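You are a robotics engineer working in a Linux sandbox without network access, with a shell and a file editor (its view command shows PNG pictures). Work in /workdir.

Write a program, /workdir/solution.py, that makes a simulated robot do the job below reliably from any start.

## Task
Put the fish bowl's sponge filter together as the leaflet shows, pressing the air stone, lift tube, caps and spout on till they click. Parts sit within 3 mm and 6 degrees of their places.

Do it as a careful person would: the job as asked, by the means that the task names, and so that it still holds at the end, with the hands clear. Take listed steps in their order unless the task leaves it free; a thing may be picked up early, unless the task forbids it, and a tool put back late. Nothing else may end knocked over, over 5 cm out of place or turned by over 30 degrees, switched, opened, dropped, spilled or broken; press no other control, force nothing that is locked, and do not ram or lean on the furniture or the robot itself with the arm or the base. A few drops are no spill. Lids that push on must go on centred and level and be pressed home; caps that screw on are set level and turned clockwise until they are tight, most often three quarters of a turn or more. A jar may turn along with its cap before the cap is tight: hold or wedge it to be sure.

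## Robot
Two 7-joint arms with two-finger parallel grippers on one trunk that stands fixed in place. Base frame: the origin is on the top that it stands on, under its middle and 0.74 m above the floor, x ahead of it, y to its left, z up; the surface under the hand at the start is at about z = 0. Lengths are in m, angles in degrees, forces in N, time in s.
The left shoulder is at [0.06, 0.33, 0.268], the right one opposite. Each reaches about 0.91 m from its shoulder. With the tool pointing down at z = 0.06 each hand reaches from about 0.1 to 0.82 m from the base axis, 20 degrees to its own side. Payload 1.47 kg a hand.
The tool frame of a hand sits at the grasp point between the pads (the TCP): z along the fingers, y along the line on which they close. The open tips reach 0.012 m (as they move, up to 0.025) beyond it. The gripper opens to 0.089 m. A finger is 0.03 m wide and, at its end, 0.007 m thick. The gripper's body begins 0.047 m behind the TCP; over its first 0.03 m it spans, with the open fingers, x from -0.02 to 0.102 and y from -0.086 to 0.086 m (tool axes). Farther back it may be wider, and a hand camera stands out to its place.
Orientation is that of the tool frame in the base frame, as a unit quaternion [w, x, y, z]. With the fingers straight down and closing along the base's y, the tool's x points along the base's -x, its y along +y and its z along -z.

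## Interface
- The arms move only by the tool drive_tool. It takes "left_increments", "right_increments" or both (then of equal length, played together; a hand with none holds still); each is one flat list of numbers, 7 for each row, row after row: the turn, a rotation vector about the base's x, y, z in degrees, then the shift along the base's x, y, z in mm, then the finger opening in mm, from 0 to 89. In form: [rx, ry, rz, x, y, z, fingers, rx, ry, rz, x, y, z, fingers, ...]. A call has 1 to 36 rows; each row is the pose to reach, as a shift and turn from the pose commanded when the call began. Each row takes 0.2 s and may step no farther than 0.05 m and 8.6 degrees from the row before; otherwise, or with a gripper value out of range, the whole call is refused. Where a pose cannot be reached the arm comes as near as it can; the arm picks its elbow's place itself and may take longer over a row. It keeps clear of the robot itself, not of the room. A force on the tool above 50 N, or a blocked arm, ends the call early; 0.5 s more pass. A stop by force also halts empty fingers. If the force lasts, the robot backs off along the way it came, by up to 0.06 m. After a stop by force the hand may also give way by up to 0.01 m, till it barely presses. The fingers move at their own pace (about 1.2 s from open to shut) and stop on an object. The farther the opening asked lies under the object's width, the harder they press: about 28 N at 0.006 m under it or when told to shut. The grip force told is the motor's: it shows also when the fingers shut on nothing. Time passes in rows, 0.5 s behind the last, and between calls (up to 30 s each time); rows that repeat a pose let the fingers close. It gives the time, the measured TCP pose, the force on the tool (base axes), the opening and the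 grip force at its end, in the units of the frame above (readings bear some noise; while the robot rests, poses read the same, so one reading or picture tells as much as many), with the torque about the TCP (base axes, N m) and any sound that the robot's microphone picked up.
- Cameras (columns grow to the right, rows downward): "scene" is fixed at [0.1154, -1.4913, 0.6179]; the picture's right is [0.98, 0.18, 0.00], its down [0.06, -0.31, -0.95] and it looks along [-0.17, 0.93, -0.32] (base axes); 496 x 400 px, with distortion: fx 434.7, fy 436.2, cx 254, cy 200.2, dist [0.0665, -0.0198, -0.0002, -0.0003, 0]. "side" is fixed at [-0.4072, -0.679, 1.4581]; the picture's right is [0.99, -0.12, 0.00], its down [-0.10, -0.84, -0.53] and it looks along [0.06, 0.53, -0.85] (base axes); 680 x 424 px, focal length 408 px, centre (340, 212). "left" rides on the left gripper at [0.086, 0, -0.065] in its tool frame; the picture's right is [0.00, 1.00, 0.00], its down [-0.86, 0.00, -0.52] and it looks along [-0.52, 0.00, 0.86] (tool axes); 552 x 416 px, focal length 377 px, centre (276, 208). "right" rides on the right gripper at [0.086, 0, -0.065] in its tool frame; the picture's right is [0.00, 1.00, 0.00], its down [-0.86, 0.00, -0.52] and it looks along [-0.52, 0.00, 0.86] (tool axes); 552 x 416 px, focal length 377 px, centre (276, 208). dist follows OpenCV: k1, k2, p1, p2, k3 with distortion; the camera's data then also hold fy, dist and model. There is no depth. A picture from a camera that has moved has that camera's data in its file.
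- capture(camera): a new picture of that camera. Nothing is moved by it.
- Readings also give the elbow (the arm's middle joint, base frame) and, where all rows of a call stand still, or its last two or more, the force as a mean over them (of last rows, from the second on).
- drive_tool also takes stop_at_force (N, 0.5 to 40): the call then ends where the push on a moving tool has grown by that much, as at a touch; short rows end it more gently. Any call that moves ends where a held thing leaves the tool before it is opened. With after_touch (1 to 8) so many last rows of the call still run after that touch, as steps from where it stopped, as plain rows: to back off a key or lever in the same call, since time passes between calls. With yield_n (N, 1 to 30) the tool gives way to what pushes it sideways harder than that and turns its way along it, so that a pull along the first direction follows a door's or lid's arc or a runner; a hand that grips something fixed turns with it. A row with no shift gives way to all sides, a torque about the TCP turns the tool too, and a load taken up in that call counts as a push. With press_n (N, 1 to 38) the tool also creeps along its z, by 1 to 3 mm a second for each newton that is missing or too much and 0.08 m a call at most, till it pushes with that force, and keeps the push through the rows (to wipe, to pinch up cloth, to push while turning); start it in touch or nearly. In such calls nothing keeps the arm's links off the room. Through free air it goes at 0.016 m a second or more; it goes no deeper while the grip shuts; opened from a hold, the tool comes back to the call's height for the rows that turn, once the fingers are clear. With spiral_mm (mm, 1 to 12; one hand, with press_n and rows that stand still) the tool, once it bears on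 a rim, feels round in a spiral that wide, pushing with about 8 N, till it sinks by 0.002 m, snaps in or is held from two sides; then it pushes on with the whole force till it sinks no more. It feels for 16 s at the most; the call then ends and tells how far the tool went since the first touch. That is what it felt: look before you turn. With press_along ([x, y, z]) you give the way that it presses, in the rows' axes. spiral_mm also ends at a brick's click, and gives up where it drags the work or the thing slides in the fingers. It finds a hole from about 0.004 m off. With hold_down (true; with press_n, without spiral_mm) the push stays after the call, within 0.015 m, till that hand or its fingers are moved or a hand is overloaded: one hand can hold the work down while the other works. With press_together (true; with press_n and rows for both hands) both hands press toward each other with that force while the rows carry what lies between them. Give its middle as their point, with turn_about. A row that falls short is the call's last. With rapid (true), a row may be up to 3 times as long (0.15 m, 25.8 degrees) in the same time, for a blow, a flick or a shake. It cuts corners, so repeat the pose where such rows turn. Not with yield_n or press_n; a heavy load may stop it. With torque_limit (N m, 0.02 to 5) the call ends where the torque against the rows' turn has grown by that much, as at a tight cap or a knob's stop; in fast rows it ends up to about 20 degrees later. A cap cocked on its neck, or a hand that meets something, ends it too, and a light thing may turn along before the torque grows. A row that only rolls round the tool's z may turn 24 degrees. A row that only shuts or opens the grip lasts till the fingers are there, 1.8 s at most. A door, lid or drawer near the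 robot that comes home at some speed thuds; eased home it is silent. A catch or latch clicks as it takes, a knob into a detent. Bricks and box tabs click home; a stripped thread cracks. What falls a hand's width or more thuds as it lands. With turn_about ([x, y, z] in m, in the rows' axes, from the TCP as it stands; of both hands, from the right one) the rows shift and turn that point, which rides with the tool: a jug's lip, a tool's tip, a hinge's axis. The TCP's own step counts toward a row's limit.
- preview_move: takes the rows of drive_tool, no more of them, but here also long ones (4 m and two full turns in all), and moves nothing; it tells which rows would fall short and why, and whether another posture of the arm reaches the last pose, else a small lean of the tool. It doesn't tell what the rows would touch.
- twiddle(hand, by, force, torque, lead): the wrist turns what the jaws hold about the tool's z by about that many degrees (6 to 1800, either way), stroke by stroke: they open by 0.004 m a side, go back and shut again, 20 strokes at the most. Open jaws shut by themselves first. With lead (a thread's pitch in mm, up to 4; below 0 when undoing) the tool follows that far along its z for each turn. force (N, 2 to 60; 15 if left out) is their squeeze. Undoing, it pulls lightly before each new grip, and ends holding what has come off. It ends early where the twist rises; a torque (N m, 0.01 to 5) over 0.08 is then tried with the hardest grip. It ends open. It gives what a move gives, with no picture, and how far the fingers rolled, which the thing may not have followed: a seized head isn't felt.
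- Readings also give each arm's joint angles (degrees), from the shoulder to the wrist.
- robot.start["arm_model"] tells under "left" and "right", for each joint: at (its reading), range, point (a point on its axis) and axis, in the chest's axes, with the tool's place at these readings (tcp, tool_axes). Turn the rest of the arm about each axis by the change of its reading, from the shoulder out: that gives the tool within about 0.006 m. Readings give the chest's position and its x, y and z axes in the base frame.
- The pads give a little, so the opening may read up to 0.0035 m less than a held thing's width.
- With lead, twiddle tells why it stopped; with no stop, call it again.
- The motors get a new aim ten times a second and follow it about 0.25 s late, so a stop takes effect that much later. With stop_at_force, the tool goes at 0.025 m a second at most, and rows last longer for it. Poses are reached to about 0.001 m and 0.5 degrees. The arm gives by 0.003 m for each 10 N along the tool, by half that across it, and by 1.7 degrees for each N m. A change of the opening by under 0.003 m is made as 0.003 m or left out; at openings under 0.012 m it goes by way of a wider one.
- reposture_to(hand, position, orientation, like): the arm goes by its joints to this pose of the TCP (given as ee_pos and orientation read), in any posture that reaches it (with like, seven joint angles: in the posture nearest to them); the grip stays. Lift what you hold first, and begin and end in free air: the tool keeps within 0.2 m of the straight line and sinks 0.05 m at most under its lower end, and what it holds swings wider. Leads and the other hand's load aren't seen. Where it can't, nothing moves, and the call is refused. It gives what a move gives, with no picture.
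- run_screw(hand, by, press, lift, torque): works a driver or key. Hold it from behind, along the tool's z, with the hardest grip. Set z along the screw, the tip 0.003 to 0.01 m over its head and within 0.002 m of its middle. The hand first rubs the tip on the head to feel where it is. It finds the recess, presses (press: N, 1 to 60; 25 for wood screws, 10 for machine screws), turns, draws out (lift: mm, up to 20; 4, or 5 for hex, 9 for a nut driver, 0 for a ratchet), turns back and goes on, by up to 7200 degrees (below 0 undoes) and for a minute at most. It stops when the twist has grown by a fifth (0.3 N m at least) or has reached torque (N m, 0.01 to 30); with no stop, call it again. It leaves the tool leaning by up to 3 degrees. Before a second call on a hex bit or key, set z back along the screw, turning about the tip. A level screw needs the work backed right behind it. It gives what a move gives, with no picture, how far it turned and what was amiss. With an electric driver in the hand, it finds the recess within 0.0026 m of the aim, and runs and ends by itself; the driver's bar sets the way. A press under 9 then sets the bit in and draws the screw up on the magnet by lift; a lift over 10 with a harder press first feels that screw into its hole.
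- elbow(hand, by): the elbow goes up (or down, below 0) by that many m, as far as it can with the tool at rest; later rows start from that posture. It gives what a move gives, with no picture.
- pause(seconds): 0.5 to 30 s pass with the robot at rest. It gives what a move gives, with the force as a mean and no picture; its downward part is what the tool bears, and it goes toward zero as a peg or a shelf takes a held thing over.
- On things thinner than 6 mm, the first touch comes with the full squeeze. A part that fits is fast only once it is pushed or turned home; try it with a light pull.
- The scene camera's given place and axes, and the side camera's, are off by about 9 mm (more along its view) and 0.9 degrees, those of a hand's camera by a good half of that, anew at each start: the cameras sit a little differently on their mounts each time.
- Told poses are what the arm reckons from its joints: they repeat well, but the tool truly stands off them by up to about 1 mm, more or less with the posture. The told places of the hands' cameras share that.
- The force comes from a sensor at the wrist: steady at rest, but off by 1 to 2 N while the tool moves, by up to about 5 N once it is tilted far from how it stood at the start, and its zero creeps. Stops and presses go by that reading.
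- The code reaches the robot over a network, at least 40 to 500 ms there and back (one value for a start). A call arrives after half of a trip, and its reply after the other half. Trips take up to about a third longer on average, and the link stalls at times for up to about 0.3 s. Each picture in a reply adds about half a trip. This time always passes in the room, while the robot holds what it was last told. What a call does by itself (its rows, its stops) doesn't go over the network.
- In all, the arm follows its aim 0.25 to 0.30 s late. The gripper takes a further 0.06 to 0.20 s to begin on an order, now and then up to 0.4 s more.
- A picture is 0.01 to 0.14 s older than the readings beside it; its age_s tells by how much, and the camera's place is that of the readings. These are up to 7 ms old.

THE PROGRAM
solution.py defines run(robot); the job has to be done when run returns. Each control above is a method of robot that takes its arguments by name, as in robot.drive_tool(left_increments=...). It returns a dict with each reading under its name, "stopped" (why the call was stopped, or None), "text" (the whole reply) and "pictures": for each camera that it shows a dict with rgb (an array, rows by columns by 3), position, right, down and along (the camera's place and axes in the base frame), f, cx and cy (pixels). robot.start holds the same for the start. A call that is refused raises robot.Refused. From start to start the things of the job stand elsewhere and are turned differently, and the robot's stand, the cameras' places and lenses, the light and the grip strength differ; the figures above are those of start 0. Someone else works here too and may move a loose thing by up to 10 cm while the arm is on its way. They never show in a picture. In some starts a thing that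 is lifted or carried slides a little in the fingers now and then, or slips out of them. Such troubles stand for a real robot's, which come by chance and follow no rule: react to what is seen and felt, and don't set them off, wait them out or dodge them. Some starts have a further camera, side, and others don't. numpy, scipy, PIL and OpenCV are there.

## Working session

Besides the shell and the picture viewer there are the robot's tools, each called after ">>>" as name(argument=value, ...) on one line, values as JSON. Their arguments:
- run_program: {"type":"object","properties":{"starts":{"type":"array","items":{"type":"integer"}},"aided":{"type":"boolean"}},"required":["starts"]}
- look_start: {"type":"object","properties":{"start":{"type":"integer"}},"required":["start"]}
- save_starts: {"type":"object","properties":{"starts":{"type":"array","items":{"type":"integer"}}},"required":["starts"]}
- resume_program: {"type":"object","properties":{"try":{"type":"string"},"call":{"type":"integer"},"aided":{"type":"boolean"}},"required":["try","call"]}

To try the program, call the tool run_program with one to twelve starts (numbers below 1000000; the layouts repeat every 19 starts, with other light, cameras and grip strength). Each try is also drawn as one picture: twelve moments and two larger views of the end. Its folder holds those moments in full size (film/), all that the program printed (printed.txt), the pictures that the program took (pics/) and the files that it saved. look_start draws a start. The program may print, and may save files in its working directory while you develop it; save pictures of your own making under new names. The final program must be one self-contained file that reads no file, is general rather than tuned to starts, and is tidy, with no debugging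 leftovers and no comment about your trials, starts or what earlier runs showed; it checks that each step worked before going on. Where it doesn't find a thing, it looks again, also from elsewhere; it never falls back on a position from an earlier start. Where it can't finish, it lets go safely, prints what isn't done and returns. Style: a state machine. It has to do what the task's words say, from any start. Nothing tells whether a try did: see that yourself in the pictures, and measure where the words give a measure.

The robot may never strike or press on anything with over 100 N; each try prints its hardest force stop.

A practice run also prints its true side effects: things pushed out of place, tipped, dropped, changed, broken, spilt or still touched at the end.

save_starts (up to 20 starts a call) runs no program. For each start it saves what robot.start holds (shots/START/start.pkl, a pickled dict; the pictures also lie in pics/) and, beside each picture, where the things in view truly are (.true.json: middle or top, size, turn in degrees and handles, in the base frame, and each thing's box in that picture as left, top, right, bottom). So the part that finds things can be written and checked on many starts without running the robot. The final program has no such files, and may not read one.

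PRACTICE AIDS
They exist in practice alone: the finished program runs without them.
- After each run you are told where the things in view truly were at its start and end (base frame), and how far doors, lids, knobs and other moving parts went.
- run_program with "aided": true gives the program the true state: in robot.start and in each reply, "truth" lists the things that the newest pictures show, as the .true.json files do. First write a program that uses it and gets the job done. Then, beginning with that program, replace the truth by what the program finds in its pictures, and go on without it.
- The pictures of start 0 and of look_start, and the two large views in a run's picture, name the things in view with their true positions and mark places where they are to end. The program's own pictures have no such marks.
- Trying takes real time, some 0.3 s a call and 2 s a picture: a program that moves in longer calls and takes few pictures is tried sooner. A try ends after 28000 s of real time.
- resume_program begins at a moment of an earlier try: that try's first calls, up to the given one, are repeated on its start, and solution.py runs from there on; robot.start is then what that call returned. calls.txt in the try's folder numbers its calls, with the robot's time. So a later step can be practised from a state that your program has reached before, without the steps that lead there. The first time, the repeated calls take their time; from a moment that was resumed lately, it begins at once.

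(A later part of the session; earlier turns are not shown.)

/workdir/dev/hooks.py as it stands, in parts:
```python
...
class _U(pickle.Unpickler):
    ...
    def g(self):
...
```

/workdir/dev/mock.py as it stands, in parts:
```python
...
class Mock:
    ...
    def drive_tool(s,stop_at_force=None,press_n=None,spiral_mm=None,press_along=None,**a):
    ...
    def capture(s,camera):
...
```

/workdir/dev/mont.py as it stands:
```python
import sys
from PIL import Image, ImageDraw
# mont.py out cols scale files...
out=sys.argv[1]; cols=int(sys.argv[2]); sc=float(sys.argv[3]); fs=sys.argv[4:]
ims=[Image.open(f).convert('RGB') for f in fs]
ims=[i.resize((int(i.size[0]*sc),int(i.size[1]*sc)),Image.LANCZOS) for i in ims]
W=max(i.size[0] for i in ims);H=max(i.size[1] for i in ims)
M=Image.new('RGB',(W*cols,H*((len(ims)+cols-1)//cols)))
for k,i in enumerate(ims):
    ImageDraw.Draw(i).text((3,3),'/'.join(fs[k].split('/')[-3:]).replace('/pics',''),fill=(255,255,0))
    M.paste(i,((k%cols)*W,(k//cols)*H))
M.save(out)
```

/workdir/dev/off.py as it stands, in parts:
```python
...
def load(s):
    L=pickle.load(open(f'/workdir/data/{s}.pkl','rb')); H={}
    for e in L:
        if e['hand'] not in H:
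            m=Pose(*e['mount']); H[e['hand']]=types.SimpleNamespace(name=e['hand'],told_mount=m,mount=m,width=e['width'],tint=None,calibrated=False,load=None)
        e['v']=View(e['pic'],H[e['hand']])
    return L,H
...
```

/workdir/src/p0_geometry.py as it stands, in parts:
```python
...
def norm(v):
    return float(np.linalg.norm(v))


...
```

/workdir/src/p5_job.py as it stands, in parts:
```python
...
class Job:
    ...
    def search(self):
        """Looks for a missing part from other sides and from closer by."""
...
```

```bash
cd /workdir; f=runs/024_start7/log.txt; grep -n "plan \|TROUBLE\|FORCE tool got" $f | head -27 | cut -c1-150; grep -n -m1 -B3 "stops so far" $f | cut -c1-250; python3 dev/mont.py /tmp/m.png 3 0.75 runs/024_start18/ov/076.jpg runs/024_start18/ov/077.jpg runs/024_start7/ov/019.jpg
```

```text
21:      #65 n15 d[-0.2, 0.6, -40.1] {'stop_at_force': 3.0} p [483.3, 311.8, 29.4] F [-0.3, 0.3, -0.3] w0.0 g22.7   stopped in row 13 (left hand): FOR
31:    plan right rest[0.3, 0.06]90 cost 15.1 g2.4 w10+14 lean 10/10 yaw 1/-120 fall 0 held [4.0, 0.0, 22.8] cpu 12.4
35:      #91 n21 d[0.1, 0.3, -46.9] {'stop_at_force': 3.0} p [485.2, 284.8, 36.6] F [1.2, -0.2, -0.1] w24.5 g0.1   stopped in row 11 (right hand): FOR
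36:  TROUBLE the fingers met something on their way round the air stone
53:      #121 n15 d[0.3, 0.4, -40.1] {'stop_at_force': 3.0} p [484.3, 310.3, 29.0] F [-0.2, 0.2, -0.8] w0.0 g22.6   stopped in row 14 (left hand): FOR
62:    plan right rest[0.28, -0.1]90 cost 17.1 g2.4 w10+14 lean 10/10 yaw 0/-150 fall 0 held [4.0, -0.0, 22.8] cpu 12.1
67:      #147 n21 d[-0.0, 0.3, -46.8] {'stop_at_force': 3.0} p [484.3, 284.0, 33.4] F [1.2, -0.2, 0.0] w24.5 g0.0   stopped in row 15 (right hand): FO
68:  TROUBLE the fingers met something on their way round the air stone
83:    plan right rest[0.28, -0.1]90 cost 19.1 g2.4 w10+14 lean 10/10 yaw 0/-150 fall 0 held [4.0, 0.0, 22.8] cpu 11.9
87:      #183 n21 d[0.4, -0.3, -47.1] {'stop_at_force': 3.0} p [485.3, 283.8, 34.7] F [0.7, -0.2, -0.4] w24.1 g0.0   stopped in row 13 (right hand): F
88:  TROUBLE the fingers met something on their way round the air stone
104:      #213 n15 d[-0.2, 0.1, -39.7] {'stop_at_force': 3.0} p [483.8, 303.1, 31.0] F [-0.3, 0.4, -0.3] w0.0 g22.2   stopped in row 15 (left hand): F
113:    plan right rest[0.28, -0.1]90 cost 21.2 g2.4 w10+14 lean 10/10 yaw 0/-150 fall 0 held [4.0, -0.0, 22.8] cpu 12.4
118:      #241 n21 d[0.3, 0.0, -47.3] {'stop_at_force': 3.0} p [483.5, 283.6, 31.3] F [0.4, -0.4, -0.3] w23.5 g0.2   stopped in row 16 (right hand): F
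119:  TROUBLE the fingers met something on their way round the air stone
134:    plan right rest[0.28, -0.1]90 cost 23.2 g2.4 w10+14 lean 10/10 yaw 0/-150 fall 0 held [4.0, -0.0, 22.8] cpu 12.4
139:      #280 n21 d[0.1, -0.5, -46.7] {'stop_at_force': 3.0} p [484.9, 283.5, 33.5] F [0.8, -0.6, -0.2] w24.1 g0.6   stopped in row 14 (right hand): 
140:  TROUBLE the fingers met something on their way round the air stone
157:      #312 n15 d[0.1, 0.2, -40.1] {'stop_at_force': 3.0} p [484.2, 302.3, 29.4] F [-0.3, 0.8, 0.2] w0.0 g20.6   stopped in row 15 (left hand): FOR
167:      #333 n15 d[0.3, -0.4, -40.1] {'stop_at_force': 3.0} p [484.3, 300.7, 30.6] F [0.6, 0.9, 0.8] w0.0 g22.9   stopped in row 15 (left hand): FOR
177:    plan right rest[0.3, 0.06]90 cost 25.2 g2.4 w10+14 lean 10/10 yaw -0/-120 fall 0 held [4.0, -0.0, 22.8] cpu 12.2
182:      #362 n21 d[-0.0, 0.5, -47.2] {'stop_at_force': 3.0} p [485.4, 285.0, 31.8] F [1.2, 0.1, -0.6] w24.5 g0.1   stopped in row 17 (right hand): F
183:  TROUBLE the fingers met something on their way round the air stone
200:      #392 n13 d[-0.1, -50.6, -1.1] {'stop_at_force': 4} p [484.1, 296.5, 31.4] F [1.8, 1.2, 1.6] w0.0 g23.4   stopped in row 4 (left hand): FORCE
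209:    plan left rest[0.3, -0.01]90 cost 9.2 g1.8 w10+14 lean 10/10 yaw 24/-150 fall 0 held [-1.3, -0.0, 23.6] cpu 11.7
213:      #416 n21 d[-0.9, 0.1, -47.0] {'stop_at_force': 3.0} p [483.7, 282.2, 32.9] F [0.5, 1.0, 0.2] w23.5 g0.2   stopped in row 19 (left hand): FOR
217:  TROUBLE the grip on the air stone is 4 mm wide
211-    fit air stone 1 v [87] sup 0.93 d [-1.5, -0.2, -0.1] r [-0.0, 0.0, -0.6]
212-      overlap air stone 0.87
213-      #416 n21 d[-0.9, 0.1, -47.0] {'stop_at_force': 3.0} p [483.7, 282.2, 32.9] F [0.5, 1.0, 0.2] w23.5 g0.2   stopped in row 19 (left hand): FORCE tool got
214:      #420 n3 d[0.0, 0.0, 0.0]  p [485.3, 282.5, 36.6] F [1.7, 1.3, 1.6] w4.1 g0.0   stops so far: 1, the hardest at 50 N stopped in row 2 (left hand): the force on the tool passed its limit at 50 N (the readings are from after the sto
```

View /tmp/m.png

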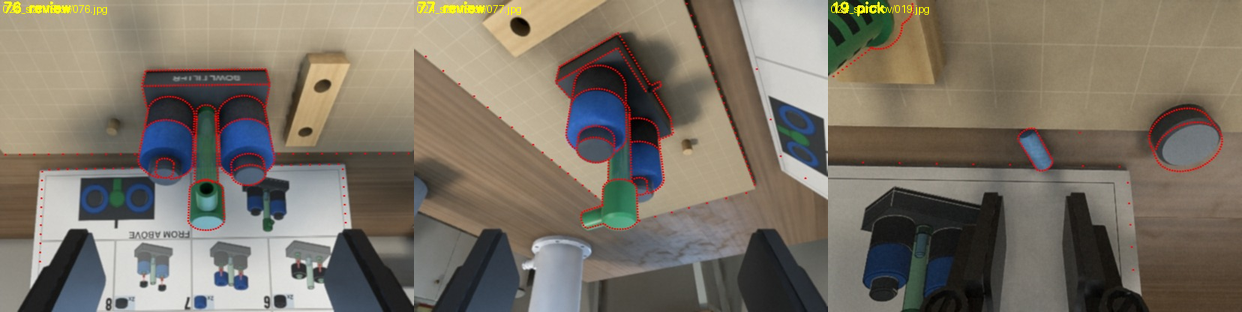

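```bash
cd /workdir; cat > /tmp/s2.py <<'E'
import re,glob
for f in sorted(glob.glob('/workdir/runs/02[14]_start*/log.txt')):
    L=open(f).read().split('\n'); o=[]
    for i,l in enumerate(L):
        if l.startswith('PICK') and 'sponge' in l:
            blk=[]; j=i+1
            while j<len(L) and not re.match('THREAD|INSPECT|SURVEY|GIVE|END',L[j]): blk.append(L[j]); j+=1
            m=[re.search(r'w([\d.]+) g([\d.]+)',x) for x in blk if ' n3 d[0.0, 0.0, 0.0]' in x]
            if m: o.append(l.split('] ')[1][0]+'%s/%s'%(m[0][1],m[0][2])+('!!' if any('left the tool' in x for x in blk) else ''))
    print(f[14:25],' '.join(o))
E
python3 /tmp/s2.py | cut -c1-150; python3 - <<'E'
import json,glob,pickle,numpy as np
c=pickle.load(open('/workdir/data/benches.pk','rb'))
for s in c:
    for f in glob.glob(f'/workdir/shots/{s}/pics/*.true.json'):
        T=json.load(open(f)); T=T if isinstance(T,list) else T.get('things',T)
        l=[t for t in T if t['name']=='filter leaflet']
        if l: n,p,R=c[s]['leaflets'][0]; t=l[0]; print(s,t['centre'],t['size'],t['yaw'],'edge err %.1f'%(1000*((p-t['centre'])@R[:,0]+.0965)),end=' | '); break
E
```

```text
021_start0/ c34.0/5.1 c29.6/16.4 f34.4/4.7 f34.0/4.9
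021_start10 c34.4/5.1 c34.7/4.6 f34.4/4.0 f34.4/3.9
021_start12 c34.3/5.3!! c34.3/4.6 c34.3/4.1 f34.7/4.3!! f34.3/3.6 f34.3/3.8
021_start13 c34.8/4.3 c34.3/5.5
021_start2/ c29.6/17.6
021_start4/ c34.7/5.0 c34.3/5.0 f34.3/5.2 f34.3/4.5
021_start5/ c34.8/5.5!! c34.3/5.0 c34.1/4.9 f34.1/3.9 f34.3/4.1
021_start9/ c34.8/5.9 c34.8/4.9 c34.8/4.7 f34.8/5.6 f35.1/5.4
024_start11 c35.3/4.3 c34.7/4.8 f35.3/4.9 f34.7/5.2
024_start14 c35.2/5.2 c34.8/5.5 f34.8/5.6 f34.8/5.1
024_start15 
024_start16 c34.5/6.6 c34.8/5.4 f34.8/5.5 f34.8/6.1 f35.1/6.2
024_start17 c32.3/0.1 c34.7/5.3 c34.7/4.7 f34.3/4.3 f34.7/5.0
024_start18 c34.8/5.5 c35.2/5.3 f35.2/5.6 f34.8/4.8
024_start2/ c34.3/6.1 c33.5/11.2!! c34.1/4.6 f34.3/6.0 f34.3/4.5
024_start6/ c34.8/3.7 c34.3/4.3 f34.3/4.9!! f34.0/4.9 f34.3/3.6 f34.0/4.3 f34.0/4.8 f34.0/3.9 f34.3/4.0 f34.3/4.1 f34.0/4.5 f34.3/4.3 f34.0/4.4 f34.3/
024_start7/ c34.7/5.3 c35.4/5.5 f34.3/5.3 f33.7/8.8!!
024_start8/ c34.3/6.2 c34.8/5.0 f34.8/4.8 f34.3/3.0
0 [0.549, 0.078, 0.133] [0.42, 0.193, 0.265] -88.0 edge err 3.0 | 2 [0.495, 0.071, 0.133] [0.42, 0.193, 0.265] -90.0 edge err 1.4 | 3 [0.5, -0.072, 0.133] [0.42, 0.193, 0.265] -88.0 edge err 0.9 | 4 [0.5, 0.131, 0.133] [0.42, 0.193, 0.265] -88.0 edge err 0.6 | 5 [0.552, 0.01, 0.133] [0.42, 0.193, 0.265] -91.0 edge err 0.0 | 6 [0.604, 0.048, 0.133] [0.42, 0.193, 0.265] -87.0 edge err 2.7 | 8 [0.603, 0.022, 0.133] [0.42, 0.193, 0.265] -88.0 edge err 1.8 | 9 [0.544, 0.063, 0.133] [0.42, 0.193, 0.265] -93.0 edge err 0.4 | 10 [0.547, 0.018, 0.133] [0.42, 0.193, 0.265] -87.0 edge err 1.9 | 12 [0.59, -0.011, 0.133] [0.42, 0.193, 0.265] -88.0 edge err 2.6 | 13 [0.536, 0.106, 0.133] [0.42, 0.193, 0.265] -89.0 edge err 2.2 | 15 [0.495, -0.075, 0.133] [0.42, 0.193, 0.265] -90.0 edge err 1.2 | 16 [0.49, 0.015, 0.133] [0.42, 0.193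, 0.265] -91.0 edge err 2.1 | 17 [0.597, 0.137, 0.133] [0.42, 0.193, 0.265] -93.0 edge err 3.4 | 
```

```bash
cd /workdir; grep -B3 -A4 "w33.5 g11.2" runs/024_start2/log.txt | cut -c1-230; grep -B4 -A3 "w29.6 g16.4" runs/021_start0/log.txt | cut -c1-200;  grep -B6 "w32.3 g0.1" runs/024_start17/log.txt | cut -c1-200;  cat > solution.py <<'E'
import numpy as np
def run(robot):
    def show(tag,o):
        c=robot.capture(camera='right')
        print(tag,np.round(np.array(o['right_ee_pos'])*1000,1),o['right_gripper_width'],o['right_grasp_force'],o['right_force'],o['stopped'],[(t['centre'],t['tilt']) for t in c.get('truth',[]) if 'fine' in t['name'] and t['centre'][1]<0])
    show('start',robot.pause(seconds=0.5))
    show('pause',robot.pause(seconds=1.5))
    for k in range(6): show('up',robot.drive_tool(right_increments=[0,0,0,0,0,4,33]))
E
```

```text
    fit coarse sponge 1 v [45] sup 0.88 d [-0.5, -0.2, -0.5] r [0.0, -0.0, 0.0]
      overlap coarse sponge 0.94
      #261 n15 d[-0.4, 0.6, -44.2] {'stop_at_force': 3.0} p [174.3, 257.7, 48.0] F [-0.2, 0.4, 0.0] w58.8 g0.1   
      #265 n3 d[0.0, 0.0, 0.0]  p [174.5, 256.9, 48.0] F [-0.2, -0.4, 2.0] w33.5 g11.2   
      #266 n8 d[-0.0, -0.0, 44.0]  p [173.6, 257.6, 91.9] F [-0.3, 0.3, -0.1] w33.5 g0.0   stopped in row 8 (right hand): the held thing left the tool; the commanded pose is now the measured one
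  TROUBLE the hand was stopped as it rose
RECOVER  [t 484 call 266 pic 46 right] coarse sponge
    fit coarse sponge 1 v [46] sup 0.32 d [1.4, -0.2, 0.0] r [-0.0, 0.2, 0.1]
PICK  [t 474 call 233 pic 40 right] coarse sponge
    fit coarse sponge 1 v [40] sup 0.77 d [-0.5, 2.1, -0.7] r [0.0, 0.0, -0.0]
      overlap coarse sponge 0.96
      #238 n14 d[0.1, -0.2, -44.0] {'stop_at_force': 3.0} p [264.0, 258.4, 47.6] F [0.2, 0.0, 0.4] w58.8 g0.0   
      #242 n3 d[0.0, 0.0, 0.0]  p [263.2, 259.4, 49.8] F [0.2, -0.9, 4.0] w29.6 g16.4   
ALIGN  [t 495 call 243 pic 41 right] coarse sponge
    fit coarse sponge 1 v [41] sup 0.30 d [0.7, -0.1, -0.2] r [-0.1, 1.0, -0.1]
    fit coarse sponge 1 v [41] sup 0.63 d [2.8, -0.0, 8.7] r [0.0, -1.9, -0.1]
PLAN  [t 418 call 242 pic 38 right] coarse sponge
    plan right SEAT cost 0.8 g0.0 w45+14 lean 10/10 yaw -60/-75 fall 0 held [1.5, -0.0, 24.6] cpu 1.1
PICK  [t 418 call 242 pic 38 right] coarse sponge
    fit coarse sponge 1 v [38] sup 0.82 d [1.2, 0.1, -0.9] r [-0.0, 0.0, -0.0]
      overlap coarse sponge 0.94
      #247 n15 d[-0.3, -0.2, -44.1] {'stop_at_force': 3.0} p [290.7, 160.3, 48.4] F [0.1, 0.2, 0.0] w58.5 g0.0   
      #248 n3 d[0.0, 0.0, 0.0]  p [290.5, 160.3, 48.3] F [-0.4, 0.1, -0.3] w32.3 g0.1   
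```

>>> resume_program(try="024_start7", call=827, aided=true)

```text
start 7: the program ran to its end; ended at 1655 s after 16 calls; force stops 1, the hardest at 50 N; side effects: sf fine0 is still touched; picture: runs/025_start7/film.png
truly, at the start (base frame, m): strainer tube middle [0.415, 0.23, 0.055], turned -90.0 degrees; coarse filter sponge middle [0.227, 0.361, 0.02], turned 95.0 degrees; fine filter sponge middle [0.369, -0.131, 0.025], turned -118.0 degrees; strainer tube middle [0.355, 0.23, 0.055], turned -90.0 degrees; coarse filter sponge middle [0.369, 0.35, 0.025], turned 95.0 degrees; fine filter sponge middle [0.231, 0.191, 0.02], turned 26.0 degrees; air stone middle [0.485, 0.283, 0.005], turned -65.0 degrees; lift tube middle [0.415, 0.02, 0.058], turned -90.0 degrees; filter spout middle [0.219, -0.093, 0.011], turned -92.0 degrees; strainer cap middle [0.3, 0.107, 0.016], turned 86.0 degrees; strainer cap middle [0.468, 0.35, 0.016], turned -158.0 degrees; candle cup middle [0.44, 0.445, 0.026], turned -90.0 degrees; candle cup middle [0.36, 0.445, 0.026], turned -90.0 degrees; filter foot middle [0.386, 0.125, 0.028], turned -90.0 degrees; drip dish middle [0.45, 0.52, 0.016], turned -90.0 degrees; drip dish middle [0.365, 0.52, 0.016], turned -90.0 degrees
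truly, at the end (base frame, m): strainer tube middle [0.379, 0.092, 0.061], turned -103.0 degrees; coarse filter sponge middle [0.379, 0.092, 0.051], turned 52.0 degrees; fine filter sponge middle [0.368, -0.13, 0.048], turned -117.0 degrees; strainer tube middle [0.379, 0.159, 0.061], turned -179.0 degrees; coarse filter sponge middle [0.379, 0.159, 0.051], turned -178.0 degrees; fine filter sponge middle [0.379, 0.159, 0.082], turned 117.0 degrees; air stone middle [0.379, 0.125, 0.052], turned 135.0 degrees; lift tube middle [0.379, 0.125, 0.082], turned 91.0 degrees; filter spout middle [0.219, -0.093, 0.011], turned -92.0 degrees; strainer cap middle [0.3, 0.107, 0.016], turned 86.0 degrees; strainer cap middle [0.468, 0.351, 0.016], turned -159.0 degrees; filter foot middle [0.385, 0.125, 0.028], turned -90.0 degrees; beige work board middle [0.36, 0.125, 0.014], turned -90.0 degrees; pink candle middle [0.27, 0.688, 0.059], turned -90.0 degrees; filter leaflet middle [0.598, 0.125, 0.133], turned -91.0 degrees; green candle middle [0.27, 0.643, 0.059], turned -90.0 degrees
start [ 366.8 -131.5   49.1] 0.0388 13.6 [-0.4, 0.2, -0.2] None [([0.368, -0.13, 0.025], 0)]
pause [ 366.8 -131.6   49.1] 0.0347 6.6 [-0.3, 0.4, -0.8] None [([0.368, -0.13, 0.025], 0)]
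up [ 366.7 -131.7   52. ] 0.0347 6.1 [-0.5, 0.6, -1.0] None [([0.368, -0.13, 0.028], 0)]
up [ 366.6 -131.5   56.1] 0.0347 5.9 [-0.3, 0.6, -1.0] None [([0.368, -0.13, 0.032], 0)]
up [ 367.4 -131.2   60.5] 0.0347 5.8 [-0.1, 0.5, -1.1] None [([0.368, -0.13, 0.036], 0)]
up [ 366.5 -131.4   64.8] 0.0347 6.7 [-0.4, 0.6, -1.1] None [([0.368, -0.13, 0.04], 0)]
up [ 366.8 -131.5   69.1] 0.0347 6.5 [-0.3, 0.0, -1.1] None [([0.368, -0.13, 0.044], 0)]
up [ 366.5 -131.3   72.6] 0.0347 5.7 [-0.3, 0.6, -1.2] None [([0.368, -0.13, 0.048], 0)]
```

```bash
cd /workdir; cat > dev/th.py <<'E'
import re,sys,glob,numpy as np
for f in sorted(glob.glob(f'/workdir/runs/{sys.argv[1]}/log.txt')):
    s=f.split('start')[1].split('/')[0]; L=open(f).read().split('\n')
    for i,l in enumerate(L):
        if l.strip().startswith('plan '): m=re.search(r'plan (.).*lean \d+/(\d+) yaw \S+/(\S+)',l); plan=m[1]+m[2]+' y'+m[3]
        if l.strip().startswith('target'): tg=np.array(eval(re.search(r'target (\[.*?\])',l)[1])); hm=np.array(eval(re.search(r'mid (\[.*?\])',l)[1])); tr=eval(L[i+1].strip()[6:]) if 'truth' in L[i+1] else []; tr=min(tr,key=lambda t:np.linalg.norm(t[0]-hm)) if tr else (hm,-1)
        if l.startswith('THREAD') and sys.argv[2] in l:
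            j=i+1; out=[]
            while not re.match('CHECK|RECOVER|END',L[j]):
                x=L[j]; j+=1
                if x.startswith('PRESS'): out.append('|')
                if ('stop_at' in x or 'spiral' in x) and 'tip' in x:
                    t=np.array(eval(re.search(r'tip (\[.*?\])',x)[1])); w=float(re.search(r' w([\d.]+)',x)[1])
                    out.append('%s%+.1f%+.1f:%.0f%s'%('S'*('spiral' in x),*(t-tg)[:2],t[2],'R' if w>38 and 'sponge' in l else ''))
            if len(sys.argv)>3 or L[j].startswith('RECOVER') or len(out)>8: print(s,l.split('] ')[1][0],plan,'err',(np.array(tr[0])-hm).round(0),tr[1],' '.join(out[1:]),L[j][:3])
E
python3 dev/th.py '024_*' sponge | cut -c1-200;  python3 dev/th.py '024_start1[16]' strainer| cut -c1-220; python3 dev/th.py '024_start11' spout| cut -c1-220
```

```text
14 c l10 y75 err [-1. -1.  1.] 0 +0.8-0.6:104 -0.6-0.2:106 +0.5+0.3:104 -0.1+0.9:106 -0.4-1.9:106 +0.0-0.7:105 REC
14 c l10 y75 err [-0. -1.  0.] 2 +0.8+1.0:104 -0.7-0.2:106 -1.1-1.6:106 -0.1+1.8:105 -1.3+0.5:106 +1.6-1.3:106 REC
16 c r10 y-106 err [0. 1. 1.] 0 -0.1+0.1:103 +0.4-0.4:105 +0.9+1.1:106 -0.3-0.6:104 +0.4+1.1:105 -0.4+0.8:104 REC
16 c r10 y104 err [ 0.  0. -1.] 0 +0.6+0.7:106 +0.1+0.3:107 +0.3-0.8:107 -0.7+0.1:107 +0.1+1.6:107 -0.2-1.1:107 REC
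16 f l20 y89 err [ 0. -2.  0.] 1 -0.1-0.5:106 -0.4+0.2:106 +0.3+0.4:106 +1.0-0.4:106 +0.3-1.1:106 -0.1+0.8:106 REC
16 f l20 y89 err [ 0. -2.  1.] 2 -1.6-2.1:107 -0.7-1.2:106 +1.0+0.1:106 +0.4+1.5:106 -0.8-0.1:106 -1.1+0.9:106 REC
16 f l20 y89 err [0. 0. 9.] 44 +2.1+1.2:106 +0.7-2.4:106 -0.3+1.6:106 +1.5-1.6:106 -1.0-1.0:106 +2.0+0.9:106 REC
16 f l20 y89 err [ 0.  0. 10.] 45 -1.1+0.7:106 +0.8-2.0:106 +1.5+0.7:106 -0.7-0.8:106 -1.5-0.7:106 -0.7-2.4:106 REC
17 f r0 y-106 err [0. 1. 2.] 1 +0.7+0.9:104 +0.7+0.7:104 +0.2-0.1:103 -0.1+0.1:104 +0.1-0.7:105 -0.8-0.1:104R -1.0-0.2:97R | -0.2+0.1:64R CHE
2 c r20 y120 err [ 0. -0.  0.] 1 +0.5+0.4:106 -0.5-0.1:105 +0.6-0.5:105 +0.1+1.3:104 -1.0+1.0:105 -0.2-0.9:105 REC
2 c r20 y120 err [ 1. -0. -0.] 1 -1.2+0.0:106 +1.0-1.0:105 +1.6+0.8:106 +0.3-1.1:105 -1.2-1.6:106 -1.5+2.2:105 REC
6 c r10 y-75 err [-1.  2.  1.] 0 +0.1+0.1:105 +0.1-1.1:105 -0.3+0.0:105 -0.3+1.0:105 +1.0+0.6:105 +0.8+0.8:105 REC
7 c r20 y105 err [ 0. -2.  0.] 0 +0.0+0.7:105 +0.7-0.1:105 +0.7-0.1:105 -0.6-0.2:105 +0.5-1.0:105 -1.1+0.7:105 REC
7 f r10 y-90 err [0. 1. 1.] 1 +0.4+0.7:105 +0.0-0.3:105 -0.2+0.5:105 -0.2-0.1:105 +0.0-0.8:105 +1.3-0.2:104R +0.9-0.4:98R | +1.0+0.1:64R CHE
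11 s r0 y-90 err [0. 0. 0.] 0 -0.3+1.1:33 +0.1+0.1:33 +0.1-0.8:33 -1.4-0.2:33 +0.9+0.8:32 -0.6-0.2:32 +1.7-0.9:33 -0.7-1.1:33 +1.7+0.3:33 -0.5+1.6:32 +0.6-0.4:32 -1.3+0.8:33 REC
16 s r0 y-91 err [ 0. -0.  0.] 1 +0.5-0.1:33 -0.4+0.8:32 -0.2-1.1:32 -0.4+0.6:32 -0.8+0.3:32 +1.1+1.6:32 +0.8-0.8:33 -0.8-0.9:33 +0.7+0.6:33 +0.5+2.3:33 +0.8-1.9:32 -0.2+2.1:32 REC
16 s r0 y-91 err [-0.  3. -0.] 4 +1.6+0.4:33 -1.7+0.0:33 -0.8-1.9:34 +0.2+0.1:33 -1.4+1.0:33 +2.2-0.5:33 -0.8+3.3:33 +0.1-2.1:34 -0.6+2.2:33 -1.3-0.8:34 +0.1+1.3:33 +1.7-0.8:33 REC
16 s r0 y-91 err [ 1.  3. -0.] 6 -0.1-0.5:33 +2.5+0.5:33 -1.1+2.5:33 -3.0-0.6:33 +1.1-2.2:34 -1.0-3.1:34 -1.6-1.5:33 +2.2+0.8:33 -1.8+1.1:33 -0.5-0.7:33 -0.3-2.8:33 +2.4+2.5:33 S+0.3+1.4:31 REC
16 s r0 y104 err [-0. -0.  1.] 0 +0.3+0.1:32 -0.4-0.5:32 +0.3+1.0:32 +0.9-0.8:32 +0.0+0.9:32 -0.8-0.2:32 +0.4-1.2:32 +0.3+0.8:32 -0.8+0.4:32 +1.7+0.7:27 | +2.1+1.2:14 CHE
11 s l0 y180 err [-10.   0.  -0.] 1 +0.0+0.7:132 -0.2-0.3:131 +0.6-0.8:132 -1.4-0.4:132 +1.2+0.8:131 -0.8+0.9:132 +1.0-0.4:132 -0.1-1.0:132 -1.3+0.0:132 +0.7+1.2:131 +1.3+0.2:132 -1.9-1.1:132 REC
11 s l0 y180 err [-10.   0.  -1.] 1 +0.2-2.2:132 -1.1+0.9:132 +0.0-0.1:132 +0.3-1.3:132 +0.3+1.1:131 -1.2-1.9:132 +3.2-1.1:132 +2.2+0.3:132 -1.9+0.3:132 +1.9-1.0:132 -0.1+1.4:131 +1.7+1.2:131 REC
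11 s l0 y180 err [-10.   0.  -1.] 1 -0.9-0.4:132 -0.3+1.3:131 -1.6+1.4:131 -2.6-0.4:132 +0.5+2.3:129 +0.9-2.0:132 +0.1-1.5:132 +3.3+0.2:132 -0.6+2.2:130 +2.0+1.7:131 -2.5+1.3:131 -0.6-2.0:132 S+1.3+2.8:125 | +0.9+2.4:125
```

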